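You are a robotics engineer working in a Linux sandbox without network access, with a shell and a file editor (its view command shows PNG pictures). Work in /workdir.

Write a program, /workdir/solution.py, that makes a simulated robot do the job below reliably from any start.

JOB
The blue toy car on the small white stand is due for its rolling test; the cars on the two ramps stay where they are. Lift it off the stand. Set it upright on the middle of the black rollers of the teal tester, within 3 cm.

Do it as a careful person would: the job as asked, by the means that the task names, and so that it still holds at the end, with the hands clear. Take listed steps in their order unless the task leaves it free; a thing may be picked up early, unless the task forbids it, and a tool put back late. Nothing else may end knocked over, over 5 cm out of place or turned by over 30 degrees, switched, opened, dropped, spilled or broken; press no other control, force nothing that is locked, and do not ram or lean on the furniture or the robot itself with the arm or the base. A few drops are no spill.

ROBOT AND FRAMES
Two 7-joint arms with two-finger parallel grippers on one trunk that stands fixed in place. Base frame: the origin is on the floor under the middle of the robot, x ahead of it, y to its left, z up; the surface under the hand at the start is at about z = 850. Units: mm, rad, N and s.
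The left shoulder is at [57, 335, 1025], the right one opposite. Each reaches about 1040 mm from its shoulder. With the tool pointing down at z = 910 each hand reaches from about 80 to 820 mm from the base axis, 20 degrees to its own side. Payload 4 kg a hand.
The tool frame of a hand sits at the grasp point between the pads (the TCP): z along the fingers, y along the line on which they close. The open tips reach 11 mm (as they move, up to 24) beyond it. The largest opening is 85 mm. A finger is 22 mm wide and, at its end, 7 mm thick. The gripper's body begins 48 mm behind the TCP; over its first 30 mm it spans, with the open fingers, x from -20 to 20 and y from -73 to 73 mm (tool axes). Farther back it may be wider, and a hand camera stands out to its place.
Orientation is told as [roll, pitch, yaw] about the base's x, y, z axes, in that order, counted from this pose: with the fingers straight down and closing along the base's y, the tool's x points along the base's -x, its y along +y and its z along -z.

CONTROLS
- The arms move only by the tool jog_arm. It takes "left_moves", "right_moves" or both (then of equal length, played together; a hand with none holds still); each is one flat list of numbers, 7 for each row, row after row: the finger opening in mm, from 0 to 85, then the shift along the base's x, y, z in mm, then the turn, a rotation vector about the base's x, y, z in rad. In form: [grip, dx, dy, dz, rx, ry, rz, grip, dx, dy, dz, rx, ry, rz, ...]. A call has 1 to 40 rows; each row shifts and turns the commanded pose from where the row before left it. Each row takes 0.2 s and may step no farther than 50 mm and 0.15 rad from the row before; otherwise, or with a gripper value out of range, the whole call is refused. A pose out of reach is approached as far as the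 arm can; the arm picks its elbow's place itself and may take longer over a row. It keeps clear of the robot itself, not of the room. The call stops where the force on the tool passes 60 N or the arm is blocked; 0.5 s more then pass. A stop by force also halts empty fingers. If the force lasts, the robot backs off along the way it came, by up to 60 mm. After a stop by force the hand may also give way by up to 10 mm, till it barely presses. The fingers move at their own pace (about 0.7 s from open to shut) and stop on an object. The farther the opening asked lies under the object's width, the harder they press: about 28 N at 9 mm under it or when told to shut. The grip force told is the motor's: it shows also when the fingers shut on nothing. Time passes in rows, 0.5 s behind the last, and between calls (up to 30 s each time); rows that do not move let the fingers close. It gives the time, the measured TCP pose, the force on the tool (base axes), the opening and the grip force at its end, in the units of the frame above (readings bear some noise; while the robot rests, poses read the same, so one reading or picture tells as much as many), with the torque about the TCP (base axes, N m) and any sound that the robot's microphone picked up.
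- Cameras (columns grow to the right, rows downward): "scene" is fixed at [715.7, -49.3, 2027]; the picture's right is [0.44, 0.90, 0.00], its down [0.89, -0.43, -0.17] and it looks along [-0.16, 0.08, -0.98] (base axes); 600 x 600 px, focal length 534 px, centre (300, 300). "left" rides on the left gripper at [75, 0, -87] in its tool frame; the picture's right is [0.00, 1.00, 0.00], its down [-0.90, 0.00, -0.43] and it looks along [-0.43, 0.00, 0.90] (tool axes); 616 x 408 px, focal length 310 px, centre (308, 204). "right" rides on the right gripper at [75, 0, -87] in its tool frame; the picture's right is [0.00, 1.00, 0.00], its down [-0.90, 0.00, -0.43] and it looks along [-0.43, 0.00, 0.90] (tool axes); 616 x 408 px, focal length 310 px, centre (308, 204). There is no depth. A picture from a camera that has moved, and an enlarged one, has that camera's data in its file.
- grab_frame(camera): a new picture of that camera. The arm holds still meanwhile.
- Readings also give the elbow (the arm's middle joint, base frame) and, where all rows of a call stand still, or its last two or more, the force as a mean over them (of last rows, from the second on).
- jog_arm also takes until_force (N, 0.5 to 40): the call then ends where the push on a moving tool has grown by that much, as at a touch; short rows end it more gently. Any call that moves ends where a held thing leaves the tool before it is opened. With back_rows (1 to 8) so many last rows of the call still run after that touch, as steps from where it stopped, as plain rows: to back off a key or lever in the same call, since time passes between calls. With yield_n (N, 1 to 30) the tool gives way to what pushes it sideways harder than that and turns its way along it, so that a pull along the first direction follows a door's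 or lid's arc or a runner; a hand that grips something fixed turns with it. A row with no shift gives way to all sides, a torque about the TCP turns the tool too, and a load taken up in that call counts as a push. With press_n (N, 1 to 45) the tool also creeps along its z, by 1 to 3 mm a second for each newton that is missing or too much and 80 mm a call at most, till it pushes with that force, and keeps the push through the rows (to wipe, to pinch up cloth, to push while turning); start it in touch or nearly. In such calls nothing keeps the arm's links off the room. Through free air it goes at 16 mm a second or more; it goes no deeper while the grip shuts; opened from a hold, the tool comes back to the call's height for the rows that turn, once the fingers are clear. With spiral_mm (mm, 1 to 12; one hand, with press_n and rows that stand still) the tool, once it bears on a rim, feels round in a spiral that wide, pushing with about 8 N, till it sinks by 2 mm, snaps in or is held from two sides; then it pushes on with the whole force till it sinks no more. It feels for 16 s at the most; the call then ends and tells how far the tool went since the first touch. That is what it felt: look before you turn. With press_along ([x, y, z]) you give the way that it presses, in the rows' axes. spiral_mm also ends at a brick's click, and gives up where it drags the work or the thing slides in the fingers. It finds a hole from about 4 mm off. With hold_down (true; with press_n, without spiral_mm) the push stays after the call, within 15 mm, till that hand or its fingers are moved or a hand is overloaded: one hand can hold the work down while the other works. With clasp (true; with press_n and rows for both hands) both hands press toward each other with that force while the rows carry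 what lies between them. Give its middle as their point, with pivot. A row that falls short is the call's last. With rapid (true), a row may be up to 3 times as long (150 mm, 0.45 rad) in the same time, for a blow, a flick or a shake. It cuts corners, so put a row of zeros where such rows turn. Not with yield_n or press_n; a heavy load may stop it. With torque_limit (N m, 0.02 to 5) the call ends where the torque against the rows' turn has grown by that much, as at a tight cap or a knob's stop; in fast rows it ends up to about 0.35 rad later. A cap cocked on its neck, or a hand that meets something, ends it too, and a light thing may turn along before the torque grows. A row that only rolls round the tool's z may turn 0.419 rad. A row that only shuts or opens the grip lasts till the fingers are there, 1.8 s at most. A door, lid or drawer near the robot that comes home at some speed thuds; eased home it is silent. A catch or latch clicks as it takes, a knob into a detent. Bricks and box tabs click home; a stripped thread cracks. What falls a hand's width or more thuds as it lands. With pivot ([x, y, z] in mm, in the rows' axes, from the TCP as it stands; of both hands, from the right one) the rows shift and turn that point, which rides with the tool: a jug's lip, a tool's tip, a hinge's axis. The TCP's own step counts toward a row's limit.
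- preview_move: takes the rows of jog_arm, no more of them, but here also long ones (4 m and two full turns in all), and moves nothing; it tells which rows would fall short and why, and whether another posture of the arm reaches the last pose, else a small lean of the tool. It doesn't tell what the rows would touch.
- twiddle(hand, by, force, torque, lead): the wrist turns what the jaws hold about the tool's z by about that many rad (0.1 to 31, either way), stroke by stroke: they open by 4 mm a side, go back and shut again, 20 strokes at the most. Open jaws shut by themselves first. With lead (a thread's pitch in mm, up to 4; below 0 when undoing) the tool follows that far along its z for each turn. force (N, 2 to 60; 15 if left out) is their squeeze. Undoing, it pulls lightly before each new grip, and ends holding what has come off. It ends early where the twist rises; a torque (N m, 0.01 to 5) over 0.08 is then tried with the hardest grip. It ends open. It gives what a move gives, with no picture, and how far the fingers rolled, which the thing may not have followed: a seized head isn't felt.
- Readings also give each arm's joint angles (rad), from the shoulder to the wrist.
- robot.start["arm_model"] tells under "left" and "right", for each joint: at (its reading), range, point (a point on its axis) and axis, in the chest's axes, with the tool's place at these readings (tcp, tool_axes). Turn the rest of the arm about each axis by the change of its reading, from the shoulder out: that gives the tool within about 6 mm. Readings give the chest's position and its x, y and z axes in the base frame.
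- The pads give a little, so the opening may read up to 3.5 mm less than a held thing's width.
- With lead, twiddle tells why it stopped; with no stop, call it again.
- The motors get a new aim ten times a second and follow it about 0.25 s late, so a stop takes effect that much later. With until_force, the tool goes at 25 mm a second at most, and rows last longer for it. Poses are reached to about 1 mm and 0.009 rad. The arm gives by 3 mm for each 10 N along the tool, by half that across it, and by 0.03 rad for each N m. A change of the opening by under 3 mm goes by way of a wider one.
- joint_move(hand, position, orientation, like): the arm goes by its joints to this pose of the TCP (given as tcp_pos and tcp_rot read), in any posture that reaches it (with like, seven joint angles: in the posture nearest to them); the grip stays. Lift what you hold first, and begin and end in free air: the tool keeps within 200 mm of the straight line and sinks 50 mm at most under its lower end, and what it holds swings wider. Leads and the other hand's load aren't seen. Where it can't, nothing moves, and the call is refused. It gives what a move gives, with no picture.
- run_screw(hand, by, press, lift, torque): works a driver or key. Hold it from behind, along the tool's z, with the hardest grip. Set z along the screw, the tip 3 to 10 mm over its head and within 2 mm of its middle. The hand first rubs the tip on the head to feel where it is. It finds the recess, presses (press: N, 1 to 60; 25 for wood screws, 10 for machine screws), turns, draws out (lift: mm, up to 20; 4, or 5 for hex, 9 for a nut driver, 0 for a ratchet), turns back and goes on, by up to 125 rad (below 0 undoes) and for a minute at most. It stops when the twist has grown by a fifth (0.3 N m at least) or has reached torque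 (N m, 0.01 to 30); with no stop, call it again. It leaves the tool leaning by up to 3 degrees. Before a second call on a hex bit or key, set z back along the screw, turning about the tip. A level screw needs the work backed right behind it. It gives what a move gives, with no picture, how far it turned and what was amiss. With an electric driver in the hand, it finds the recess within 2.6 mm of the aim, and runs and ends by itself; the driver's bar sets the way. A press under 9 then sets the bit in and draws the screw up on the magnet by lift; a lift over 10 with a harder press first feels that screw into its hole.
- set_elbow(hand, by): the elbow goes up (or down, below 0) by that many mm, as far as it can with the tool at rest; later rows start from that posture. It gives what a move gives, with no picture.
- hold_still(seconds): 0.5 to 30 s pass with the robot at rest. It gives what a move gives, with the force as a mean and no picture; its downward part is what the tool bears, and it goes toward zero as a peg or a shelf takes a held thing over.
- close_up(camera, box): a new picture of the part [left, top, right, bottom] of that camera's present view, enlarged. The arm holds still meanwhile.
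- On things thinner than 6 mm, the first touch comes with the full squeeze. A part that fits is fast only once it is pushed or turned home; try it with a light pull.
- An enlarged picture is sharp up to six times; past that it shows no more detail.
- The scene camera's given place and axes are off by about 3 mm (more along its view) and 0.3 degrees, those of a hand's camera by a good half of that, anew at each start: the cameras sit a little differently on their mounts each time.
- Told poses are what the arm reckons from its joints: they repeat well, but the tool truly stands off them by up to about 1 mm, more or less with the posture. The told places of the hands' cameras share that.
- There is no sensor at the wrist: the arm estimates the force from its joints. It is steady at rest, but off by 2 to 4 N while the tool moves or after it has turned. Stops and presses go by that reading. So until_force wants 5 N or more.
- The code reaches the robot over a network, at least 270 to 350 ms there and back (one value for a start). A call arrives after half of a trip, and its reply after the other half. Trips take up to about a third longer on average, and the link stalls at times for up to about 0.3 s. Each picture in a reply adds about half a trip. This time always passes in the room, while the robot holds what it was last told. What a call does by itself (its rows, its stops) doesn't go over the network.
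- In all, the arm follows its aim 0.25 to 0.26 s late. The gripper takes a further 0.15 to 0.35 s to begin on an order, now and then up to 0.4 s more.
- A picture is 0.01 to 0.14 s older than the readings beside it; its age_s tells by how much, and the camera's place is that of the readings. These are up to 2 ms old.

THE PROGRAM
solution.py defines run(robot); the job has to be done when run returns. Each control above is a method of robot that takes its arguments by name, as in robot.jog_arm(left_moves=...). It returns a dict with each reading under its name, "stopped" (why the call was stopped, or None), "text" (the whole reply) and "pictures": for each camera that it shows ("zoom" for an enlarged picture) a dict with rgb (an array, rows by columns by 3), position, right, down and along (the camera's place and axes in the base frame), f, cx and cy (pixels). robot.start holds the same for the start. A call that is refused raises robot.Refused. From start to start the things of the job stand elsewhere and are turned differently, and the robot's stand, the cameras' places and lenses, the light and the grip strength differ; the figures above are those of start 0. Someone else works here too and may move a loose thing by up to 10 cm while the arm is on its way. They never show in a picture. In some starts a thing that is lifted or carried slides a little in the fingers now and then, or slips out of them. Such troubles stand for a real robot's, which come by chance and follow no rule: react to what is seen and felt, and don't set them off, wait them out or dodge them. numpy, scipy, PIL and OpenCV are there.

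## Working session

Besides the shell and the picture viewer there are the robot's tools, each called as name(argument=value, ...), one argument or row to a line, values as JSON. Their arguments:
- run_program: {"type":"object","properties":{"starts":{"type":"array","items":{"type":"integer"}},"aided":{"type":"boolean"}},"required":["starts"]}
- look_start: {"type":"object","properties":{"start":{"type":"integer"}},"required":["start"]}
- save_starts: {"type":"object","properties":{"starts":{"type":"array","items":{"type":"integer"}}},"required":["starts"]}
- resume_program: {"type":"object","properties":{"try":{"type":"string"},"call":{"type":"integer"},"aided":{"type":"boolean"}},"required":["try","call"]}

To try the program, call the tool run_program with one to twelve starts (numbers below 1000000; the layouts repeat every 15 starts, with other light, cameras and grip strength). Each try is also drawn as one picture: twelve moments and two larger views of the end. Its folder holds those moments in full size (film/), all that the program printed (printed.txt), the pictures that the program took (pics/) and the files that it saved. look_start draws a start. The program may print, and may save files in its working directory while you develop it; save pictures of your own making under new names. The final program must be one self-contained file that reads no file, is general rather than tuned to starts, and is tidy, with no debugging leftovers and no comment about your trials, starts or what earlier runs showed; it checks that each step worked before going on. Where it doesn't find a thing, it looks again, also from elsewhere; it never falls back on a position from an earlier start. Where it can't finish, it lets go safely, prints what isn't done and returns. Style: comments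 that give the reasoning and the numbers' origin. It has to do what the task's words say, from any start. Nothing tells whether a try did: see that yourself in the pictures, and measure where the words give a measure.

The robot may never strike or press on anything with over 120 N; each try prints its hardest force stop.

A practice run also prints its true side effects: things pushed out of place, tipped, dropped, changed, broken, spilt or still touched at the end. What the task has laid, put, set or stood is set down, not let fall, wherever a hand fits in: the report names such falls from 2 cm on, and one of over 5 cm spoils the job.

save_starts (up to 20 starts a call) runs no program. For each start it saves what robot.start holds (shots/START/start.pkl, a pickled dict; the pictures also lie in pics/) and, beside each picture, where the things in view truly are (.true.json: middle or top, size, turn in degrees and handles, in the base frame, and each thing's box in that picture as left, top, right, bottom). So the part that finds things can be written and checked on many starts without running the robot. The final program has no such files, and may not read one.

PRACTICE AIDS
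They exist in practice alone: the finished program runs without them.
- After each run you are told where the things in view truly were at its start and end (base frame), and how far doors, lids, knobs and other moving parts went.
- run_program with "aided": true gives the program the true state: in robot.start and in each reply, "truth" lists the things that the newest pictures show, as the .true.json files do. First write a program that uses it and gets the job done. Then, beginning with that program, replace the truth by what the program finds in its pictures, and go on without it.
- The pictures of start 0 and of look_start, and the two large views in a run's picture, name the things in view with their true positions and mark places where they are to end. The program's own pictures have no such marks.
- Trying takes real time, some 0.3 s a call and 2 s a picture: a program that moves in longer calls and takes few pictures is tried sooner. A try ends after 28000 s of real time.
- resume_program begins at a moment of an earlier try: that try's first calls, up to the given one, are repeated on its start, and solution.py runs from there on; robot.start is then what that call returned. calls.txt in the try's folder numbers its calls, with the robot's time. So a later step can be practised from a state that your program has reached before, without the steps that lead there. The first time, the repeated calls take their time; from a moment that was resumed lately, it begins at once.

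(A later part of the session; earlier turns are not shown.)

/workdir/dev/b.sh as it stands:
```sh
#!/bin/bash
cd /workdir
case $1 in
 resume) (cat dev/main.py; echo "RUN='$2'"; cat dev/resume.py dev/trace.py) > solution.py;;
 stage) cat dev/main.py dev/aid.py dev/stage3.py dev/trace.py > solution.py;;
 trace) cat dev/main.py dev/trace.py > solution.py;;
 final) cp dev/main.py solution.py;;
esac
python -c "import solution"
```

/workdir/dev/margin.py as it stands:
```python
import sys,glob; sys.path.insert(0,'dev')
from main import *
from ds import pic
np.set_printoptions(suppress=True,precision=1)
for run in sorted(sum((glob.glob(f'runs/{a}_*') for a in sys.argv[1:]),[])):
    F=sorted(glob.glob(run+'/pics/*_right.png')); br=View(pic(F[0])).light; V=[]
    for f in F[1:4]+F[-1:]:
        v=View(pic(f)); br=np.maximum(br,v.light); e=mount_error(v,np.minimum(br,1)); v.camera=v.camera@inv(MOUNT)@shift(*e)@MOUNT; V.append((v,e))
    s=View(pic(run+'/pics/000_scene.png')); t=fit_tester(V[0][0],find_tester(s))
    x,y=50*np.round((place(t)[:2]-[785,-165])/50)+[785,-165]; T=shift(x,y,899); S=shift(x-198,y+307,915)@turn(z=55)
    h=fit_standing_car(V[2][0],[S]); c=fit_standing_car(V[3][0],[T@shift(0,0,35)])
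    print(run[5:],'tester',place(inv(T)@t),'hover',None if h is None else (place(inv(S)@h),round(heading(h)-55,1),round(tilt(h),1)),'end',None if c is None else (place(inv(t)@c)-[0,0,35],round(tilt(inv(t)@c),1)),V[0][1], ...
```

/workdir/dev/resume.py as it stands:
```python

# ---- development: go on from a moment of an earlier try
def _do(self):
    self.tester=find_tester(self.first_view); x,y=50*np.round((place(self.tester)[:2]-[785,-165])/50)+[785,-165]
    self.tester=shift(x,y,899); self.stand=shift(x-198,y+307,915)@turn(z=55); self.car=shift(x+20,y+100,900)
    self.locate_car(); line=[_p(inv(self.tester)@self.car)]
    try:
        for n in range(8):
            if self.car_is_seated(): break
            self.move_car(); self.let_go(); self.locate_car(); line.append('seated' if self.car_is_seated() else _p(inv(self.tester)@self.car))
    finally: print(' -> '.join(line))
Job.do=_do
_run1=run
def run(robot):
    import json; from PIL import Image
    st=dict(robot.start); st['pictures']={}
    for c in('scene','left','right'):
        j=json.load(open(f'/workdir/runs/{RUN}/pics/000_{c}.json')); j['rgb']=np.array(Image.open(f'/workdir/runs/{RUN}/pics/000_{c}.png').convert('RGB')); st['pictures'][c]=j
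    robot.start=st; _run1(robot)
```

```bash
cd /workdir && export OMP_NUM_THREADS=1; for s in 56 300 229; do head -3 runs/035_start$s/trace.txt | cut -c1-220; done; echo; cut -c1-200 runs/035_start224/trace.txt; python dev/margin.py 035 029
```

```text
1 8.8 r [399.3, -226.8, 1163.8] [-0.004, -0.002, -0.002] F[-0.4, 0.1, -0.5] w85.2 g0.0 e1420 q[-0.7, 0.4, -1.4, 1.4, 0.4, 1.7, 2.4] 
3 13.2 l [339.2, 437.4, 1129.3] [0.0, 0.003, 0.352] F[1.0, -0.3, -0.8] w85.2 g0.0 e1444 q[0.7, -0.1, 0.9, 1.6, 0.1, 1.6, 3.1] 
5 16.2 r [629.8, -218.7, 1089.0] [0.0, -0.258, -0.002] F[-1.5, -1.3, -0.6] w85.2 g0.1 e1351 q[-0.3, 0.7, -1.2, 1.1, 0.8, 1.5, 2.5] 
1 8.7 r [389.5, -246.0, 1192.1] [0.005, 0.0, 0.0] F[2.1, -0.8, -1.2] w85.1 g0.1 e1427 q[-0.8, 0.3, -1.5, 1.3, 0.3, 1.8, 2.5] 
3 14.0 l [338.6, 437.4, 1130.0] [-0.002, 0.0, 0.344] F[0.7, 0.9, 0.0] w85.1 g0.0 e1444 q[0.7, -0.1, 0.9, 1.6, 0.1, 1.6, 3.1] 
5 17.3 r [685.4, -218.4, 1089.6] [0.0, -0.257, 0.002] F[2.3, 0.1, 0.0] w85.1 g0.1 e1322 q[-0.2, 0.8, -1.1, 0.9, 0.8, 1.6, 2.6] 
1 8.8 l [402.2, 222.0, 1164.2] [-0.002, 0.0, 0.0] F[0.3, -1.4, 0.8] w85.3 g0.0 e1413 q[-0.7, 0.4, -1.5, 1.3, 0.4, 1.8, 2.4] 
3 12.1 l [339.1, 437.9, 1129.9] [0.005, -0.003, 0.349] F[-0.5, -0.4, 1.4] w85.3 g0.1 e1395 q[-1.6, 0.5, -1.9, 1.6, 0.5, 1.7, 2.5] 
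5 15.4 r [684.0, -119.5, 1089.5] [-0.003, -0.257, -0.002] F[-0.4, 0.9, 0.7] w85.3 g0.1 e1338 q[0.2, 0.7, -0.4, 0.7, 0.4, 1.5, 2.7] 

2 4.2 l [338.9, 437.6, 1130.8] [0.0, 0.002, 0.351] F[-1.0, 0.8, -0.1] w85.1 g0.1 e1444 q[0.7, -0.1, 0.9, 1.6, 0.1, 1.6, 3.1] 
4 8.0 r [681.3, -164.3, 1090.1] [-0.002, -0.261, -0.003] F[0.6, -0.5, -0.2] w85.1 g0.0 e1359 q[0.2, 0.7, -0.2, 0.8, 0.2, 1.4, 2.8] 
  measure_tester:  [837.1, -167.7, 899.9] h-0.4 t0.1[ 0.7  0.9 -1.3]
  PLAN right w81 z[ 0.5   0.   -0.87] x[-0.87  0.   -0.5 ] legs3 goal [837.2, -167.7, 934.9] h-0.4 t0.1
7 12.5 r [585.7, 76.3, 1051.4] [0.002, -0.522, 0.958] F[-2.5, 0.5, 1.9] w85.1 g0.1 e1332 q[0.0, 0.8, -1.1, 1.2, 0.7, 1.0, 3.0] 
  locate_car:  [639.1, 141.0, 914.4] h54.7 t0.0
9 15.5 r [623.6, 119.6, 951.7] [0.002, -0.52, 0.958] F[-2.8, 1.5, 1.8] w85.1 g0.0 e1276 q[0.2, 0.9, -1.0, 1.2, 0.8, 0.9, 3.0] 
  locate_car:  [638.5, 141.4, 914.6] h54.8 t0.0
11 17.5 r [622.8, 121.3, 952.6] [-0.003, -0.529, 0.96] F[-2.6, 2.1, 1.2] w85.1 g0.1 e1278 q[0.2, 0.9, -1.0, 1.2, 0.8, 0.8, 3.0] 
  locate_car:  [638.5, 141.5, 914.6] h54.8 t0.0
13 21.6 r [637.7, 141.2, 908.8] [0.003, -0.52, 0.956] F[0.5, 0.3, 0.2] w85.1 g0.0 e1247 q[0.2, 1.0, -0.9, 1.1, 0.9, 0.8, 3.0] 
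14 23.6 r [637.7, 141.1, 909.8] [0.003, -0.52, 0.956] F[0.3, 1.1, -0.4] w81.1 g20.8 e1248 q[0.2, 1.0, -0.9, 1.1, 0.9, 0.8, 3.0] 
15 25.1 r [636.7, 141.0, 965.6] [0.003, -0.52, 0.956] F[0.8, -0.4, -2.6] w81.1 g20.5 e1266 q[0.2, 1.0, -1.0, 1.1, 0.8, 0.9, 3.0] 
  locate_held_car:  [637.5, 141.5, 969.6] h55.0 t1.1 held [-3.1  0.4 -3.6]
17 30.0 r [835.9, -168.2, 966.4] [-0.003, -0.537, -0.01] F[2.9, -1.3, -3.2] w80.0 g18.3 e1262 q[0.0, 1.0, -0.7, 0.8, 0.8, 1.0, 2.5] 
  locate_held_car:  [842.0, -168.7, 957.3] h-0.8 t0.7 held [ 0.1  0.1 10.9]
19 32.9 r [831.2, -167.5, 941.0] [0.002, -0.529, -0.005] F[0.8, -0.1, 2.3] w80.0 g18.0 e1259 q[0.0, 1.0, -0.7, 0.9, 0.9, 1.0, 2.5] 
20 34.1 r [830.8, -167.6, 939.2] [0.0, -0.527, -0.004] F[-2.1, -0.3, 1.7] w80.0 g18.5 e1259 q[0.0, 1.0, -0.7, 0.9, 0.9, 1.0, 2.5] 
21 35.4 r [830.8, -167.6, 939.1] [0.0, -0.534, -0.004] F[-4.7, -0.3, 6.8] w80.0 g18.0 e1260 q[0.0, 1.0, -0.6, 0.9, 0.9, 0.9, 2.5] 
22 37.7 r [830.7, -167.7, 939.1] [0.0, -0.536, -0.004] F[-0.2, 0.4, -0.6] w85.1 g0.0 e1261 q[0.0, 1.0, -0.6, 0.9, 0.9, 0.9, 2.5] 
23 40.1 r [751.0, -167.8, 1069.8] [-0.003, -0.527, -0.003] F[0.0, 1.4, -1.2] w85.1 g0.0 e1343 q[-0.0, 0.7, -0.7, 1.0, 0.8, 1.1, 2.5] 
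  locate_car:  [834.6, -168.4, 935.0] h-0.4 t0.1
029_start54 tester [ 0.5 -0.2  0.8] hover (array([-0.6, -0.1,  0.4]), np.float64(0.2), np.float64(0.0)) end (array([-2.6,  0.5,  0.7]), np.float64(0.0)) [-0.1  0.4  0.9] [-0.1  0.4  0.9]
029_start55 tester [0.9 0.  0.6] hover (array([ 0.3,  0.5, -0.2]), np.float64(0.1), np.float64(0.0)) end (array([-2.3, -1. ,  0.7]), np.float64(0.0)) [ 1.2 -0.7  2.4] [ 1.2 -0.7  2.4]
029_start56 tester [-0.1 -0.1  1.1] hover (array([-0.2,  0.3,  0.2]), np.float64(0.0), np.float64(0.0)) end (array([-4. ,  0.4,  1.8]), np.float64(0.0)) [-0.  -1.6  0.4] [-0.  -1.6  0.4]
029_start57 tester [1.6 0.7 2.2] hover (array([ 0.8, -0.1,  0.4]), np.float64(0.1), np.float64(0.1)) end (array([-2.4,  0.1, -0.3]), np.float64(0.0)) [ 1.5 -2.  -0.6] [ 1.5 -2.  -0.5]
029_start58 tester [ 2.  -2.4  0.9] hover (array([ 0.1, -1.2, -0.1]), np.float64(-0.1), np.float64(0.0)) end (array([-2.6, -0.8,  0.2]), np.float64(0.1)) [-0.8  0.6 -0.4] [-0.8  0.6 -0.4]
029_start59 tester [-1.3 -1.   1.4] hover (array([-0.9,  0.8, -0.5]), np.float64(-0.2), np.float64(0.0)) end (array([-1.6, -0.4,  1.4]), np.float64(0.1)) [-0.4 -0.4 -2.3] [-0.4 -0.3 -2.3]
029_start60 tester [ 2.1 -2.2  0.4] hover (array([ 0.4, -1.8, -0.4]), np.float64(0.1), np.float64(0.0)) end (array([-2.9, -0.9,  0.9]), np.float64(0.0)) [-0.3  1.3 -0.2] [-0.2  1.3 -0.1]
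029_start61 tester [ 1.2 -1.1  0.6] hover (array([ 0.2, -1.3,  0.2]), np.float64(-0.1), np.float64(0.0)) end (array([-3.7, -0.2,  2.3]), np.float64(1.6)) [-2.1 -1.3  0.3] [-2.1 -1.3  0.3]
029_start62 tester [ 0.2 -1.3  1.2] hover (array([-1.2, -0.1,  0.2]), np.float64(0.2), np.float64(0.0)) end (array([-2.6,  0.5,  0.5]), np.float64(0.0)) [ 1.3 -0.8 -0.3] [ 1.3 -0.8 -0.2]
029_start63 tester [ 1.3 -0.4 -0.9] hover (array([ 0.2, -0.3, -0.8]), np.float64(-0.1), np.float64(0.0)) end (array([-2.6, -0.5,  1.2]), np.float64(0.1)) [-0.4  2.5  1. ] [-0.4  2.6  1. ]
035_start224 tester [ 2.1 -2.7  0.9] hover (array([ 0.3, -1.6, -0.4]), np.float64(-0.2), np.float64(0.0)) end (array([-2.6, -0.7,  0.1]), np.float64(0.0)) [ 0.7  0.9 -1.3] [ 0.7  0.9 -1.3]
035_start228 tester [2.2 1.  1.9] hover (array([ 1.1, -0.3,  0.5]), np.float64(0.1), np.float64(0.1)) end (array([-2.6, -0.3, -0.1]), np.float64(0.0)) [ 2.5 -0.5 -1.4] [ 2.5 -0.4 -1.3]
035_start229 tester [ 1.7 -1.5 -1.1] hover (array([ 0.4,  0.2, -0.5]), np.float64(-0.0), np.float64(0.1)) end (array([-3.7, -0.8,  2.6]), np.float64(0.1)) [ 0.1  0.3 -1.1] [-0.1  0.4 -0.7]
035_start300 tester [2.1 2.4 5.5] hover (array([2. , 1.4, 4.2]), np.float64(0.4), np.float64(0.0)) end (array([-3.7,  0. ,  0.9]), np.float64(0.0)) [ 0.9 -1.7 -1.3] [ 0.9 -1.7 -1.3]
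035_start56 tester [0.2 0.1 1.6] hover (array([-0.2,  0.6,  0.5]), np.float64(0.0), np.float64(0.0)) end (array([-2.6,  0.4, -0.2]), np.float64(0.0)) [-0.  -1.6  0.4] [-0.  -1.6  0.4]
```

View /workdir/runs/035_start56/film.png

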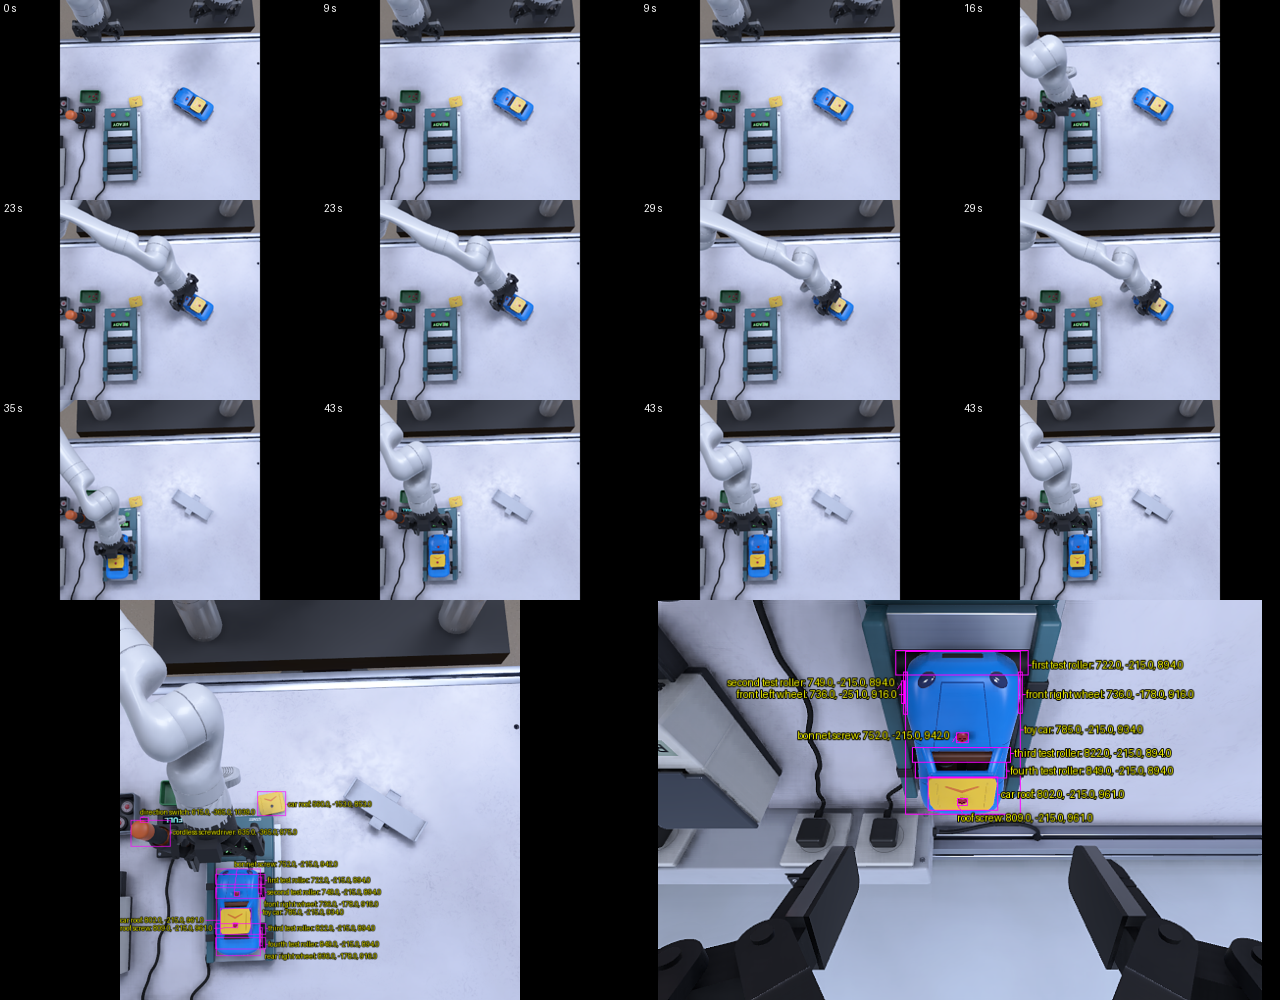

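```bash
cd /workdir && cp dev/main.py dev/main_v7.py && dev/b.sh final && cmp solution.py dev/main.py && awk 'length>100' solution.py | wc -l; grep -n -i "open(\|trace\|truth\|debug" solution.py
```

```text
0
```

run_program(
  starts=[64,65,66,67,68,69,70,71,72,73,74,75],
)

```text
start 64: the program ran to its end; ended at 55 s after 33 calls; force stops 0; side effects: none; picture: runs/036_start64/film.png
truly, at the start (base frame, mm): toy car middle [637.0, 192.0, 915.0], turned -35.0 degrees; tester rollers top [835.0, -115.0, 899.0], turned -90.0 degrees; car roof middle [451.0, 14.0, 853.0], turned -80.0 degrees; direction switch middle [665.0, -265.0, 1039.0], slid to -5.0 (shut -5.0, open 5.0); front right wheel middle [579.0, 173.0, 897.0], turned to 0.0 degrees (shut 0.0, open 360.0); car roof middle [647.0, 206.0, 941.0], turned -35.0 degrees; spare screw middle [580.0, -238.0, 859.0], turned -55.0 degrees; spare screw middle [589.0, -225.0, 858.0], turned -70.0 degrees; cordless screwdriver middle [685.0, -265.0, 975.0], turned -90.0 degrees; parts tray middle [582.0, -250.0, 862.0], turned -92.0 degrees; spare screw middle [580.0, -256.0, 858.0], turned -130.0 degrees; spare screw middle [594.0, -238.0, 858.0], turned 15.0 degrees; front left wheel middle [639.0, 131.0, 897.0], turned to 0.0 degrees (shut 0.0, open 360.0); rear right wheel middle [636.0, 255.0, 897.0], turned to 0.0 degrees (shut 0.0, open 360.0); stop button middle [669.0, -145.0, 887.0], slid to -0.0 (shut 0.0, open 3.0); start button middle [669.0, -85.0, 887.0], slid to -0.0 (shut 0.0, open 3.0)
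truly, at the end (base frame, mm): toy car middle [835.0, -114.0, 934.0], turned -90.0 degrees; tester rollers top [835.0, -115.0, 899.0], turned -90.0 degrees; bonnet screw middle [802.0, -114.0, 942.0], turned -90.0 degrees; car roof middle [853.0, -114.0, 961.0], turned -90.0 degrees; roof screw middle [859.0, -114.0, 961.0], turned -90.0 degrees; front right wheel middle [786.0, -77.0, 916.0], turned to 20.1 degrees (shut 0.0, open 360.0); front left wheel middle [786.0, -151.0, 916.0], turned to 14.0 degrees (shut 0.0, open 360.0); direction switch middle [665.0, -265.0, 1039.0], slid to -5.0 (shut -5.0, open 5.0); first test roller middle [772.0, -115.0, 894.0], turned to -0.1 degrees (shut 0.0, open 360.0); second test roller middle [799.0, -115.0, 894.0], turned to 0.0 degrees (shut 0.0, open 360.0); cordless screwdriver middle [685.0, -265.0, 975.0], turned -90.0 degrees; rear right wheel middle [886.0, -77.0, 916.0], turned to 35.1 degrees (shut 0.0, open 360.0); rear left wheel middle [886.0, -151.0, 916.0], turned to 14.0 degrees (shut 0.0, open 360.0); third test roller middle [872.0, -115.0, 894.0], turned to -0.1 degrees (shut 0.0, open 360.0); start button middle [669.0, -85.0, 887.0], slid to -0.0 (shut 0.0, open 3.0); stop button middle [669.0, -145.0, 887.0], slid to -0.0 (shut 0.0, open 3.0)
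truly, parts that move: direction switch slides from -5 (shut) to 5 (open) mm: -5 at the start, -5 to -5 on the way, -5 at the end; front right wheel turns from 0 (shut) to 360 (open) degrees: 0 at the start, 0 to 20.1 on the way, 20.1 at the end; front left wheel turns from 0 (shut) to 360 (open) degrees: 0 at the start, 0 to 14 on the way, 14 at the end; rear right wheel turns from 0 (shut) to 360 (open) degrees: 0 at the start, 0 to 35.1 on the way, 35.1 at the end; stop button slides from 0 (shut) to 3 (open) mm: -0 at the start, -0 to -0 on the way, -0 at the end; start button slides from 0 (shut) to 3 (open) mm: -0 at the start, -0 to -0 on the way, -0 at the end; rear left wheel turns from 0 (shut) to 360 (open) degrees: 0.1 at the start, 0 to 14 on the way, 14 at the end; first test roller turns from 0 (shut) to 360 (open) degrees: 0 at the start, -0.1 to 0 on the way, -0.1 at the end
The car is not on the rollers yet; going on from where it is now.
Done: the car stands on the rollers, 3 mm from their middle.

start 65: the program ran to its end; ended at 30 s after 18 calls; force stops 0; side effects: none; picture: runs/036_start65/film.png
truly, at the start (base frame, mm): toy car middle [587.0, 142.0, 915.0], turned -35.0 degrees; tester rollers top [785.0, -165.0, 899.0], turned -90.0 degrees; direction switch middle [615.0, -315.0, 1039.0], slid to -5.0 (shut -5.0, open 5.0); car roof middle [432.0, 711.0, 933.0], turned -90.0 degrees; roof screw middle [438.0, 711.0, 935.0], turned -90.0 degrees; bonnet screw middle [385.0, 712.0, 907.0], turned -90.0 degrees; cordless screwdriver middle [635.0, -315.0, 975.0], turned -90.0 degrees; front left wheel middle [373.0, 675.0, 878.0], turned to 0.1 degrees (shut 0.0, open 360.0); toy car middle [419.0, 711.0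, 904.0], turned -90.0 degrees; spare screw middle [520.0, -276.0, 858.0], turned 10.0 degrees; stop button middle [619.0, -195.0, 887.0], slid to -0.0 (shut 0.0, open 3.0); spare screw middle [539.0, -275.0, 858.0], turned -70.0 degrees; rear left wheel middle [472.0, 674.0, 894.0], turned to 0.1 degrees (shut 0.0, open 360.0); spare screw middle [530.0, -288.0, 859.0], turned -55.0 degrees; start button middle [619.0, -135.0, 887.0], slid to -0.0 (shut 0.0, open 3.0); spare screw middle [544.0, -288.0, 858.0], turned 15.0 degrees
truly, at the end (base frame, mm): toy car middle [785.0, -164.0, 934.0], turned -90.0 degrees; bonnet screw middle [752.0, -164.0, 942.0], turned -90.0 degrees; car roof middle [803.0, -164.0, 961.0], turned -90.0 degrees; roof screw middle [809.0, -164.0, 961.0], turned -90.0 degrees; front right wheel middle [736.0, -127.0, 916.0], turned to 7.6 degrees (shut 0.0, open 360.0); front left wheel middle [736.0, -201.0, 916.0], turned to 7.8 degrees (shut 0.0, open 360.0); first test roller middle [722.0, -165.0, 894.0], turned to -0.0 degrees (shut 0.0, open 360.0); second test roller middle [749.0, -165.0, 894.0], turned to 0.0 degrees (shut 0.0, open 360.0); cordless screwdriver middle [635.0, -315.0, 975.0], turned -90.0 degrees; start button middle [619.0, -135.0, 887.0], slid to -0.0 (shut 0.0, open 3.0); rear right wheel middle [836.0, -127.0, 916.0], turned to 7.4 degrees (shut 0.0, open 360.0); third test roller middle [822.0, -165.0, 894.0], turned to -0.0 degrees (shut 0.0, open 360.0); fourth test roller middle [849.0, -165.0, 894.0], turned to 0.0 degrees (shut 0.0, open 360.0); car roof middle [432.0, 711.0, 933.0], turned -90.0 degrees; roof screw middle [438.0, 711.0, 935.0], turned -90.0 degrees; bonnet screw middle [385.0, 712.0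, 907.0], turned -90.0 degrees
truly, parts that move: direction switch slides from -5 (shut) to 5 (open) mm: -5 at the start, -5 to -5 on the way, -5 at the end; front left wheel turns from 0 (shut) to 360 (open) degrees: 0.1 at the start, 0.1 to 7.8 on the way, 7.8 at the end; stop button slides from 0 (shut) to 3 (open) mm: -0 at the start, -0 to -0 on the way, -0 at the end; rear left wheel turns from 0 (shut) to 360 (open) degrees: 0.1 at the start, 0.1 to 0.1 on the way, 0.1 at the end; start button slides from 0 (shut) to 3 (open) mm: -0 at the start, -0 to -0 on the way, -0 at the end; first test roller turns from 0 (shut) to 360 (open) degrees: 0 at the start, 0 to 0 on the way, -0 at the end; second test roller turns from 0 (shut) to 360 (open) degrees: 0 at the start, 0 to 0 on the way, 0 at the end; third test roller turns from 0 (shut) to 360 (open) degrees: 0 at the start, 0 to 0 on the way, -0 at the end
Done: the car stands on the rollers, 3 mm from their middle.

start 66: the program ran to its end; ended at 36 s after 20 calls; force stops 0; side effects: none; picture: runs/036_start66/film.png
truly, at the start (base frame, mm): toy car middle [587.0, 142.0, 915.0], turned -35.0 degrees; tester rollers top [785.0, -165.0, 899.0], turned -90.0 degrees; front right wheel middle [529.0, 123.0, 897.0], turned to 0.0 degrees (shut 0.0, open 360.0); bonnet screw middle [568.0, 115.0, 923.0], turned -35.0 degrees; car roof middle [597.0, 156.0, 941.0], turned -35.0 degrees; roof screw middle [601.0, 162.0, 942.0], turned -35.0 degrees; car roof middle [425.0, -36.0, 853.0], turned -80.0 degrees; front left wheel middle [589.0, 81.0, 897.0], turned to 0.0 degrees (shut 0.0, open 360.0); direction switch middle [615.0, -315.0, 1039.0], slid to -5.0 (shut -5.0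, open 5.0); rear right wheel middle [586.0, 205.0, 897.0], turned to 0.0 degrees (shut 0.0, open 360.0); rear left wheel middle [646.0, 163.0, 897.0], turned to 0.0 degrees (shut 0.0, open 360.0); cordless screwdriver middle [635.0, -315.0, 975.0], turned -90.0 degrees; spare screw middle [530.0, -288.0, 859.0], turned -55.0 degrees; spare screw middle [539.0, -275.0, 858.0], turned -70.0 degrees; parts tray middle [532.0, -300.0, 862.0], turned -92.0 degrees; spare screw middle [530.0, -306.0, 858.0], turned -130.0 degrees
truly, at the end (base frame, mm): toy car middle [785.0, -166.0, 934.0], turned -90.0 degrees; bonnet screw middle [752.0, -166.0, 942.0], turned -90.0 degrees; car roof middle [803.0, -166.0, 961.0], turned -90.0 degrees; roof screw middle [809.0, -166.0, 961.0], turned -90.0 degrees; front right wheel middle [736.0, -129.0, 916.0], turned to 7.6 degrees (shut 0.0, open 360.0); front left wheel middle [736.0, -203.0, 916.0], turned to 11.2 degrees (shut 0.0, open 360.0); direction switch middle [615.0, -315.0, 1039.0], slid to -5.0 (shut -5.0, open 5.0); first test roller middle [722.0, -165.0, 894.0], turned to -0.0 degrees (shut 0.0, open 360.0); second test roller middle [749.0, -165.0, 894.0], turned to 0.0 degrees (shut 0.0, open 360.0); cordless screwdriver middle [635.0, -315.0, 975.0], turned -90.0 degrees; stop button middle [619.0, -195.0, 887.0], slid to -0.0 (shut 0.0, open 3.0); start button middle [619.0, -135.0, 887.0], slid to -0.0 (shut 0.0, open 3.0); rear right wheel middle [836.0, -130.0, 916.0], turned to 7.4 degrees (shut 0.0, open 360.0); third test roller middle [822.0, -165.0, 894.0], turned to -0.0 degrees (shut 0.0, open 360.0); fourth test roller middle [849.0, -165.0, 894.0], turned to 0.0 degrees (shut 0.0, open 360.0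); spare screw middle [544.0, -288.0, 858.0], turned 15.0 degrees
truly, parts that move: front right wheel turns from 0 (shut) to 360 (open) degrees: 0 at the start, 0 to 7.6 on the way, 7.6 at the end; front left wheel turns from 0 (shut) to 360 (open) degrees: 0 at the start, 0 to 11.2 on the way, 11.2 at the end; direction switch slides from -5 (shut) to 5 (open) mm: -5 at the start, -5 to -5 on the way, -5 at the end; rear right wheel turns from 0 (shut) to 360 (open) degrees: 0 at the start, 0 to 7.4 on the way, 7.4 at the end; rear left wheel turns from 0 (shut) to 360 (open) degrees: 0 at the start, 0 to 8.6 on the way, 8.6 at the end; stop button slides from 0 (shut) to 3 (open) mm: -0 at the start, -0 to -0 on the way, -0 at the end; start button slides from 0 (shut) to 3 (open) mm: -0 at the start, -0 to -0 on the way, -0 at the end; first test roller turns from 0 (shut) to 360 (open) degrees: 0 at the start, 0 to 0 on the way, -0 at the end
Done: the car stands on the rollers, 3 mm from their middle.

start 67: the program ran to its end; ended at 35 s after 20 calls; force stops 0; side effects: none; picture: runs/036_start67/film.png
truly, at the start (base frame, mm): toy car middle [637.0, 192.0, 915.0], turned -35.0 degrees; tester rollers top [835.0, -115.0, 899.0], turned -90.0 degrees; direction switch middle [665.0, -265.0, 1039.0], slid to -5.0 (shut -5.0, open 5.0); spare screw middle [570.0, -226.0, 858.0], turned 10.0 degrees; cordless screwdriver middle [685.0, -265.0, 975.0], turned -90.0 degrees; car roof middle [610.0, -67.0, 853.0], turned -80.0 degrees; spare screw middle [589.0, -225.0, 858.0], turned -70.0 degrees; spare screw middle [580.0, -238.0, 859.0], turned -55.0 degrees; parts tray middle [582.0, -250.0, 862.0], turned -92.0 degrees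; stop button middle [669.0, -145.0, 887.0], slid to -0.0 (shut 0.0, open 3.0); spare screw middle [594.0, -238.0, 858.0], turned 15.0 degrees; spare screw middle [580.0, -256.0, 858.0], turned -130.0 degrees; start button middle [669.0, -85.0, 887.0], slid to -0.0 (shut 0.0, open 3.0); bonnet screw middle [618.0, 165.0, 923.0], turned -35.0 degrees; front left wheel middle [639.0, 131.0, 897.0], turned to 0.0 degrees (shut 0.0, open 360.0); front right wheel middle [579.0, 173.0, 897.0], turned to 0.0 degrees (shut 0.0, open 360.0)
truly, at the end (base frame, mm): toy car middle [835.0, -115.0, 934.0], turned -90.0 degrees; bonnet screw middle [802.0, -115.0, 942.0], turned -90.0 degrees; car roof middle [852.0, -115.0, 961.0], turned -90.0 degrees; roof screw middle [859.0, -115.0, 961.0], turned -90.0 degrees; front left wheel middle [786.0, -152.0, 916.0], turned to 9.1 degrees (shut 0.0, open 360.0); front right wheel middle [786.0, -79.0, 916.0], turned to 8.0 degrees (shut 0.0, open 360.0); direction switch middle [665.0, -265.0, 1039.0], slid to -5.0 (shut -5.0, open 5.0); first test roller middle [772.0, -115.0, 894.0], turned to -0.0 degrees (shut 0.0, open 360.0); second test roller middle [799.0, -115.0, 894.0], turned to 0.0 degrees (shut 0.0, open 360.0); cordless screwdriver middle [685.0, -265.0, 975.0], turned -90.0 degrees; start button middle [669.0, -85.0, 887.0], slid to -0.0 (shut 0.0, open 3.0); rear right wheel middle [886.0, -79.0, 916.0], turned to 6.4 degrees (shut 0.0, open 360.0); third test roller middle [872.0, -115.0, 894.0], turned to -0.0 degrees (shut 0.0, open 360.0); fourth test roller middle [899.0, -115.0, 894.0], turned to 0.0 degrees (shut 0.0, open 360.0); car roof middle [610.0, -67.0, 853.0], turned -80.0 degrees; spare screw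 middle [594.0, -238.0, 858.0], turned 15.0 degrees
truly, parts that move: direction switch slides from -5 (shut) to 5 (open) mm: -5 at the start, -5 to -5 on the way, -5 at the end; stop button slides from 0 (shut) to 3 (open) mm: -0 at the start, -0 to -0 on the way, -0 at the end; start button slides from 0 (shut) to 3 (open) mm: -0 at the start, -0 to -0 on the way, -0 at the end; front left wheel turns from 0 (shut) to 360 (open) degrees: 0 at the start, 0 to 9.1 on the way, 9.1 at the end; front right wheel turns from 0 (shut) to 360 (open) degrees: 0 at the start, 0 to 8 on the way, 8 at the end; first test roller turns from 0 (shut) to 360 (open) degrees: 0 at the start, 0 to 0 on the way, -0 at the end; second test roller turns from 0 (shut) to 360 (open) degrees: 0 at the start, 0 to 0 on the way, 0 at the end; third test roller turns from 0 (shut) to 360 (open) degrees: 0 at the start, 0 to 0 on the way, -0 at the end
Done: the car stands on the rollers, 3 mm from their middle.

start 68: the program ran to its end; ended at 36 s after 20 calls; force stops 0; side effects: none; picture: runs/036_start68/film.png
truly, at the start (base frame, mm): toy car middle [637.0, 92.0, 915.0], turned -35.0 degrees; tester rollers top [835.0, -215.0, 899.0], turned -90.0 degrees; direction switch middle [666.0, -365.0, 1039.0], slid to -5.0 (shut -5.0, open 5.0); front right wheel middle [579.0, 73.0, 897.0], turned to 0.0 degrees (shut 0.0, open 360.0); cordless screwdriver middle [685.0, -365.0, 975.0], turned -90.0 degrees; bonnet screw middle [618.0, 65.0, 923.0], turned -35.0 degrees; spare screw middle [580.0, -338.0, 859.0], turned -55.0 degrees; car roof middle [647.0, 106.0, 941.0], turned -35.0 degrees; spare screw middle [589.0, -325.0, 858.0], turned -70.0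 degrees; roof screw middle [651.0, 112.0, 942.0], turned -35.0 degrees; parts tray middle [582.0, -350.0, 862.0], turned -92.0 degrees; spare screw middle [580.0, -356.0, 858.0], turned -130.0 degrees; spare screw middle [594.0, -338.0, 858.0], turned 15.0 degrees; rear right wheel middle [636.0, 155.0, 897.0], turned to 0.0 degrees (shut 0.0, open 360.0); stop button middle [669.0, -245.0, 887.0], slid to -0.0 (shut 0.0, open 3.0); start button middle [669.0, -185.0, 887.0], slid to -0.0 (shut 0.0, open 3.0)
truly, at the end (base frame, mm): toy car middle [835.0, -215.0, 934.0], turned -91.0 degrees; bonnet screw middle [802.0, -214.0, 943.0], turned -91.0 degrees; car roof middle [853.0, -215.0, 961.0], turned -91.0 degrees; roof screw middle [859.0, -215.0, 961.0], turned -91.0 degrees; front left wheel middle [786.0, -251.0, 916.0], turned to 5.6 degrees (shut 0.0, open 360.0); front right wheel middle [787.0, -177.0, 916.0], turned to 4.2 degrees (shut 0.0, open 360.0); direction switch middle [666.0, -365.0, 1039.0], slid to -5.0 (shut -5.0, open 5.0); first test roller middle [772.0, -215.0, 894.0], turned to -0.0 degrees (shut 0.0, open 360.0); cordless screwdriver middle [685.0, -365.0, 975.0], turned -90.0 degrees; second test roller middle [799.0, -215.0, 894.0], turned to 0.0 degrees (shut 0.0, open 360.0); stop button middle [669.0, -245.0, 887.0], slid to -0.0 (shut 0.0, open 3.0); start button middle [669.0, -185.0, 887.0], slid to -0.0 (shut 0.0, open 3.0); rear right wheel middle [887.0, -179.0, 916.0], turned to 2.9 degrees (shut 0.0, open 360.0); third test roller middle [872.0, -215.0, 894.0], turned to -0.0 degrees (shut 0.0, open 360.0); fourth test roller middle [899.0, -215.0, 894.0], turned to 0.0 degrees (shut 0.0, open 360.0); car roof middle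 [675.0, -85.0, 853.0], turned -80.0 degrees
truly, parts that move: direction switch slides from -5 (shut) to 5 (open) mm: -5 at the start, -5 to -5 on the way, -5 at the end; front right wheel turns from 0 (shut) to 360 (open) degrees: 0 at the start, 0 to 4.2 on the way, 4.2 at the end; rear right wheel turns from 0 (shut) to 360 (open) degrees: 0 at the start, 0 to 2.9 on the way, 2.9 at the end; stop button slides from 0 (shut) to 3 (open) mm: -0 at the start, -0 to -0 on the way, -0 at the end; start button slides from 0 (shut) to 3 (open) mm: -0 at the start, -0 to -0 on the way, -0 at the end; rear left wheel turns from 0 (shut) to 360 (open) degrees: 0.3 at the start, 0 to 3.7 on the way, 3.7 at the end; first test roller turns from 0 (shut) to 360 (open) degrees: 0 at the start, 0 to 0 on the way, -0 at the end; second test roller turns from 0 (shut) to 360 (open) degrees: 0 at the start, 0 to 0 on the way, 0 at the end
Done: the car stands on the rollers, 3 mm from their middle.

start 69: the program ran to its end; ended at 36 s after 20 calls; force stops 0; side effects: none; picture: runs/036_start69/film.png
truly, at the start (base frame, mm): toy car middle [587.0, 142.0, 915.0], turned -35.0 degrees; tester rollers top [785.0, -165.0, 899.0], turned -90.0 degrees; front right wheel middle [529.0, 123.0, 897.0], turned to 0.0 degrees (shut 0.0, open 360.0); bonnet screw middle [568.0, 115.0, 923.0], turned -35.0 degrees; direction switch middle [615.0, -315.0, 1039.0], slid to -5.0 (shut -5.0, open 5.0); car roof middle [597.0, 156.0, 941.0], turned -35.0 degrees; roof screw middle [601.0, 162.0, 942.0], turned -35.0 degrees; car roof middle [560.0, -185.0, 853.0], turned -80.0 degrees; rear right wheel middle [586.0, 205.0, 897.0], turned to 0.0 degrees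 (shut 0.0, open 360.0); start button middle [619.0, -135.0, 887.0], slid to -0.0 (shut 0.0, open 3.0); cordless screwdriver middle [635.0, -315.0, 975.0], turned -90.0 degrees; front left wheel middle [589.0, 81.0, 897.0], turned to 0.0 degrees (shut 0.0, open 360.0); spare screw middle [539.0, -275.0, 858.0], turned -70.0 degrees; stop button middle [619.0, -195.0, 887.0], slid to -0.0 (shut 0.0, open 3.0); spare screw middle [530.0, -288.0, 859.0], turned -55.0 degrees; parts tray middle [532.0, -300.0, 862.0], turned -92.0 degrees
truly, at the end (base frame, mm): toy car middle [785.0, -165.0, 934.0], turned -91.0 degrees; bonnet screw middle [752.0, -165.0, 943.0], turned -91.0 degrees; car roof middle [803.0, -165.0, 961.0], turned -91.0 degrees; roof screw middle [809.0, -166.0, 961.0], turned -91.0 degrees; front left wheel middle [736.0, -202.0, 916.0], turned to 12.4 degrees (shut 0.0, open 360.0); front right wheel middle [736.0, -128.0, 916.0], turned to 6.4 degrees (shut 0.0, open 360.0); direction switch middle [615.0, -315.0, 1039.0], slid to -5.0 (shut -5.0, open 5.0); first test roller middle [722.0, -165.0, 894.0], turned to -0.0 degrees (shut 0.0, open 360.0); second test roller middle [749.0, -165.0, 894.0], turned to 0.0 degrees (shut 0.0, open 360.0); cordless screwdriver middle [635.0, -315.0, 975.0], turned -90.0 degrees; stop button middle [619.0, -195.0, 887.0], slid to -0.0 (shut 0.0, open 3.0); rear right wheel middle [836.0, -129.0, 916.0], turned to 7.8 degrees (shut 0.0, open 360.0); start button middle [619.0, -135.0, 887.0], slid to -0.0 (shut 0.0, open 3.0); third test roller middle [822.0, -165.0, 894.0], turned to -0.0 degrees (shut 0.0, open 360.0); fourth test roller middle [849.0, -165.0, 894.0], turned to 0.0 degrees (shut 0.0,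 open 360.0); car roof middle [560.0, -185.0, 853.0], turned -80.0 degrees
truly, parts that move: front right wheel turns from 0 (shut) to 360 (open) degrees: 0 at the start, 0 to 6.4 on the way, 6.4 at the end; direction switch slides from -5 (shut) to 5 (open) mm: -5 at the start, -5 to -5 on the way, -5 at the end; rear right wheel turns from 0 (shut) to 360 (open) degrees: 0 at the start, 0 to 7.8 on the way, 7.8 at the end; start button slides from 0 (shut) to 3 (open) mm: -0 at the start, -0 to -0 on the way, -0 at the end; front left wheel turns from 0 (shut) to 360 (open) degrees: 0 at the start, 0 to 12.4 on the way, 12.4 at the end; stop button slides from 0 (shut) to 3 (open) mm: -0 at the start, -0 to -0 on the way, -0 at the end; first test roller turns from 0 (shut) to 360 (open) degrees: 0 at the start, 0 to 0 on the way, -0 at the end; second test roller turns from 0 (shut) to 360 (open) degrees: 0 at the start, 0 to 0 on the way, 0 at the end
Done: the car stands on the rollers, 3 mm from their middle.

start 70: the program ran to its end; ended at 34 s after 19 calls; force stops 0; side effects: none; picture: runs/036_start70/film.png
truly, at the start (base frame, mm): toy car middle [637.0, 92.0, 915.0], turned -35.0 degrees; tester rollers top [835.0, -215.0, 899.0], turned -90.0 degrees; car roof middle [482.0, 661.0, 933.0], turned -90.0 degrees; roof screw middle [488.0, 661.0, 935.0], turned -90.0 degrees; bonnet screw middle [435.0, 662.0, 907.0], turned -90.0 degrees; front left wheel middle [423.0, 625.0, 878.0], turned to 0.1 degrees (shut 0.0, open 360.0); toy car middle [469.0, 662.0, 904.0], turned -90.0 degrees; rear left wheel middle [522.0, 624.0, 894.0], turned to 0.1 degrees (shut 0.0, open 360.0); spare screw middle [580.0, -338.0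, 859.0], turned -55.0 degrees; spare screw middle [589.0, -325.0, 858.0], turned -70.0 degrees; parts tray middle [582.0, -350.0, 862.0], turned -92.0 degrees; spare screw middle [580.0, -356.0, 858.0], turned -130.0 degrees; cordless screwdriver middle [685.0, -365.0, 975.0], turned -90.0 degrees; spare screw middle [594.0, -338.0, 858.0], turned 15.0 degrees; car roof middle [454.0, 799.0, 933.0], turned -91.0 degrees; roof screw middle [460.0, 799.0, 935.0], turned -91.0 degrees
truly, at the end (base frame, mm): toy car middle [835.0, -215.0, 934.0], turned -90.0 degrees; bonnet screw middle [802.0, -215.0, 942.0], turned -90.0 degrees; car roof middle [853.0, -215.0, 961.0], turned -90.0 degrees; roof screw middle [859.0, -215.0, 961.0], turned -90.0 degrees; front left wheel middle [786.0, -252.0, 916.0], turned to 3.4 degrees (shut 0.0, open 360.0); front right wheel middle [786.0, -178.0, 916.0], turned to 0.0 degrees (shut 0.0, open 360.0); first test roller middle [772.0, -215.0, 894.0], turned to -0.0 degrees (shut 0.0, open 360.0); second test roller middle [799.0, -215.0, 894.0], turned to 0.0 degrees (shut 0.0, open 360.0); cordless screwdriver middle [685.0, -365.0, 975.0], turned -90.0 degrees; start button middle [669.0, -185.0, 887.0], slid to -0.0 (shut 0.0, open 3.0); rear right wheel middle [886.0, -178.0, 916.0], turned to 0.1 degrees (shut 0.0, open 360.0); third test roller middle [872.0, -215.0, 894.0], turned to -0.1 degrees (shut 0.0, open 360.0); fourth test roller middle [899.0, -215.0, 894.0], turned to 0.1 degrees (shut 0.0, open 360.0); car roof middle [645.0, -85.0, 853.0], turned -80.0 degrees; car roof middle [482.0, 661.0, 933.0], turned -90.0 degrees; roof screw middle [488.0, 661.0, 935.0], turned -90.0 degrees
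truly, parts that move: front left wheel turns from 0 (shut) to 360 (open) degrees: 0.1 at the start, -0 to 3.4 on the way, 3.4 at the end; rear left wheel turns from 0 (shut) to 360 (open) degrees: 0.1 at the start, 0.1 to 0.1 on the way, 0.1 at the end; start button slides from 0 (shut) to 3 (open) mm: -0 at the start, -0 to -0 on the way, -0 at the end; stop button slides from 0 (shut) to 3 (open) mm: -0 at the start, -0 to -0 on the way, -0 at the end; first test roller turns from 0 (shut) to 360 (open) degrees: 0 at the start, -0.1 to 0 on the way, -0 at the end; second test roller turns from 0 (shut) to 360 (open) degrees: 0 at the start, 0 to 0.1 on the way, 0 at the end; third test roller turns from 0 (shut) to 360 (open) degrees: 0 at the start, -0.1 to 0 on the way, -0.1 at the end; fourth test roller turns from 0 (shut) to 360 (open) degrees: 0 at the start, 0 to 0.1 on the way, 0.1 at the end
Done: the car stands on the rollers, 2 mm from their middle.

start 71: the program ran to its end; ended at 99 s after 59 calls; force stops 0; side effects: none; picture: runs/036_start71/film.png
truly, at the start (base frame, mm): toy car middle [587.0, 92.0, 915.0], turned -35.0 degrees; tester rollers top [785.0, -215.0, 899.0], turned -90.0 degrees; car roof middle [597.0, 106.0, 941.0], turned -35.0 degrees; roof screw middle [601.0, 112.0, 942.0], turned -35.0 degrees; bonnet screw middle [568.0, 65.0, 923.0], turned -35.0 degrees; front right wheel middle [529.0, 73.0, 897.0], turned to 0.0 degrees (shut 0.0, open 360.0); rear right wheel middle [586.0, 155.0, 897.0], turned to 0.0 degrees (shut 0.0, open 360.0); front left wheel middle [589.0, 31.0, 897.0], turned to 0.0 degrees (shut 0.0, open 360.0); rear left wheel middle [646.0, 113.0, 897.0], turned to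 0.0 degrees (shut 0.0, open 360.0); cordless screwdriver middle [635.0, -365.0, 975.0], turned -90.0 degrees; spare screw middle [520.0, -326.0, 858.0], turned 10.0 degrees; car roof middle [560.0, -153.0, 853.0], turned -80.0 degrees; spare screw middle [539.0, -325.0, 858.0], turned -70.0 degrees; stop button middle [619.0, -245.0, 887.0], slid to -0.0 (shut 0.0, open 3.0); start button middle [619.0, -185.0, 887.0], slid to -0.0 (shut 0.0, open 3.0); spare screw middle [530.0, -338.0, 859.0], turned -55.0 degrees
truly, at the end (base frame, mm): toy car middle [785.0, -215.0, 934.0], turned -90.0 degrees; bonnet screw middle [752.0, -215.0, 942.0], turned -90.0 degrees; front left wheel middle [736.0, -252.0, 916.0], turned to -368.5 degrees (shut 0.0, open 360.0); front right wheel middle [736.0, -179.0, 916.0], turned to -410.8 degrees (shut 0.0, open 360.0); car roof middle [802.0, -215.0, 961.0], turned -90.0 degrees; roof screw middle [809.0, -215.0, 961.0], turned -90.0 degrees; first test roller middle [722.0, -215.0, 894.0], turned to -0.1 degrees (shut 0.0, open 360.0); cordless screwdriver middle [635.0, -365.0, 975.0], turned -90.0 degrees; stop button middle [619.0, -245.0, 887.0], slid to -0.0 (shut 0.0, open 3.0); start button middle [619.0, -185.0, 887.0], slid to -0.0 (shut 0.0, open 3.0); second test roller middle [749.0, -215.0, 894.0], turned to 0.1 degrees (shut 0.0, open 360.0); rear right wheel middle [836.0, -179.0, 916.0], turned to -604.5 degrees (shut 0.0, open 360.0); third test roller middle [822.0, -215.0, 894.0], turned to -0.1 degrees (shut 0.0, open 360.0); car roof middle [560.0, -153.0, 853.0], turned -80.0 degrees; fourth test roller middle [849.0, -215.0, 894.0], turned to 0.0 degrees (shut 0.0, open 360.0); parts tray middle [532.0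, -350.0, 862.0], turned -92.0 degrees
truly, parts that move: front right wheel turns from 0 (shut) to 360 (open) degrees: 0 at the start, -524.3 to 23.3 on the way, -410.8 at the end; rear right wheel turns from 0 (shut) to 360 (open) degrees: 0 at the start, -605.9 to 4.3 on the way, -604.5 at the end; front left wheel turns from 0 (shut) to 360 (open) degrees: 0 at the start, -658.1 to 4.3 on the way, -368.5 at the end; rear left wheel turns from 0 (shut) to 360 (open) degrees: 0 at the start, -601.8 to 0.1 on the way, -600.9 at the end; stop button slides from 0 (shut) to 3 (open) mm: -0 at the start, -0 to -0 on the way, -0 at the end; start button slides from 0 (shut) to 3 (open) mm: -0 at the start, -0 to -0 on the way, -0 at the end; first test roller turns from 0 (shut) to 360 (open) degrees: 0 at the start, -0.1 to 0 on the way, -0.1 at the end; second test roller turns from 0 (shut) to 360 (open) degrees: 0 at the start, 0 to 0.1 on the way, 0.1 at the end
The car is not on the rollers yet; going on from where it is now.
The car is not on the rollers yet; going on from where it is now.
The car is not on the rollers yet; going on from where it is now.
Done: the car stands on the rollers, 4 mm from their middle.

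start 72: the program ran to its end; ended at 36 s after 20 calls; force stops 0; side effects: none; picture: runs/036_start72/film.png
truly, at the start (base frame, mm): toy car middle [587.0, 192.0, 915.0], turned -35.0 degrees; tester rollers top [785.0, -115.0, 899.0], turned -90.0 degrees; bonnet screw middle [568.0, 165.0, 923.0], turned -35.0 degrees; front right wheel middle [529.0, 173.0, 897.0], turned to 0.0 degrees (shut 0.0, open 360.0); car roof middle [597.0, 206.0, 941.0], turned -35.0 degrees; direction switch middle [615.0, -265.0, 1039.0], slid to -5.0 (shut -5.0, open 5.0); roof screw middle [601.0, 212.0, 942.0], turned -35.0 degrees; front left wheel middle [589.0, 131.0, 897.0], turned to 0.0 degrees (shut 0.0, open 360.0); rear right wheel middle [586.0, 255.0, 897.0], turned to 0.0 degrees (shut 0.0, open 360.0); cordless screwdriver middle [635.0, -265.0, 975.0], turned -90.0 degrees; rear left wheel middle [646.0, 213.0, 897.0], turned to 0.0 degrees (shut 0.0, open 360.0); spare screw middle [520.0, -226.0, 858.0], turned 10.0 degrees; spare screw middle [530.0, -238.0, 859.0], turned -55.0 degrees; spare screw middle [539.0, -225.0, 858.0], turned -70.0 degrees; parts tray middle [532.0, -250.0, 862.0], turned -92.0 degrees; spare screw middle [530.0, -256.0, 858.0], turned -130.0 degrees
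truly, at the end (base frame, mm): toy car middle [786.0, -117.0, 934.0], turned -92.0 degrees; tester rollers top [785.0, -115.0, 899.0], turned -90.0 degrees; bonnet screw middle [753.0, -117.0, 943.0], turned -92.0 degrees; car roof middle [804.0, -118.0, 961.0], turned -92.0 degrees; roof screw middle [810.0, -119.0, 962.0], turned -92.0 degrees; front right wheel middle [738.0, -79.0, 917.0], turned to 33.6 degrees (shut 0.0, open 360.0); front left wheel middle [736.0, -153.0, 916.0], turned to 18.7 degrees (shut 0.0, open 360.0); direction switch middle [615.0, -265.0, 1039.0], slid to -5.0 (shut -5.0, open 5.0); first test roller middle [722.0, -115.0, 894.0], turned to -0.2 degrees (shut 0.0, open 360.0); cordless screwdriver middle [635.0, -265.0, 975.0], turned -90.0 degrees; second test roller middle [749.0, -115.0, 894.0], turned to -0.1 degrees (shut 0.0, open 360.0); stop button middle [619.0, -145.0, 887.0], slid to -0.0 (shut 0.0, open 3.0); start button middle [619.0, -85.0, 887.0], slid to -0.0 (shut 0.0, open 3.0); rear right wheel middle [838.0, -82.0, 917.0], turned to 3.7 degrees (shut 0.0, open 360.0); rear left wheel middle [836.0, -155.0, 916.0], turned to -10.1 degrees (shut 0.0, open 360.0); third test roller middle [822.0, -115.0, 894.0], turned to -0.0 degrees (shut 0.0, open 360.0)
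truly, parts that move: front right wheel turns from 0 (shut) to 360 (open) degrees: 0 at the start, 0 to 33.6 on the way, 33.6 at the end; direction switch slides from -5 (shut) to 5 (open) mm: -5 at the start, -5 to -5 on the way, -5 at the end; front left wheel turns from 0 (shut) to 360 (open) degrees: 0 at the start, 0 to 18.7 on the way, 18.7 at the end; rear right wheel turns from 0 (shut) to 360 (open) degrees: 0 at the start, 0 to 3.7 on the way, 3.7 at the end; rear left wheel turns from 0 (shut) to 360 (open) degrees: 0 at the start, -10.1 to 0.1 on the way, -10.1 at the end; stop button slides from 0 (shut) to 3 (open) mm: -0 at the start, -0 to -0 on the way, -0 at the end; start button slides from 0 (shut) to 3 (open) mm: -0 at the start, -0 to -0 on the way, -0 at the end; first test roller turns from 0 (shut) to 360 (open) degrees: 0 at the start, -0.2 to 0 on the way, -0.2 at the end
Done: the car stands on the rollers, 3 mm from their middle.

start 73: the program ran to its end; ended at 35 s after 20 calls; force stops 0; side effects: none; picture: runs/036_start73/film.png
truly, at the start (base frame, mm): toy car middle [587.0, 142.0, 915.0], turned -35.0 degrees; tester rollers top [785.0, -165.0, 899.0], turned -90.0 degrees; direction switch middle [615.0, -315.0, 1039.0], slid to -5.0 (shut -5.0, open 5.0); cordless screwdriver middle [635.0, -315.0, 975.0], turned -90.0 degrees; start button middle [619.0, -135.0, 887.0], slid to -0.0 (shut 0.0, open 3.0); stop button middle [619.0, -195.0, 887.0], slid to -0.0 (shut 0.0, open 3.0); spare screw middle [520.0, -276.0, 858.0], turned 10.0 degrees; spare screw middle [539.0, -275.0, 858.0], turned -70.0 degrees; spare screw middle [530.0, -288.0, 859.0], turned -55.0 degrees; spare screw middle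 [544.0, -288.0, 858.0], turned 15.0 degrees; parts tray middle [532.0, -300.0, 862.0], turned -92.0 degrees; spare screw middle [530.0, -306.0, 858.0], turned -130.0 degrees; front right wheel middle [529.0, 123.0, 897.0], turned to 0.0 degrees (shut 0.0, open 360.0); bonnet screw middle [568.0, 115.0, 923.0], turned -35.0 degrees; front left wheel middle [589.0, 81.0, 897.0], turned to 0.0 degrees (shut 0.0, open 360.0); car roof middle [597.0, 156.0, 941.0], turned -35.0 degrees
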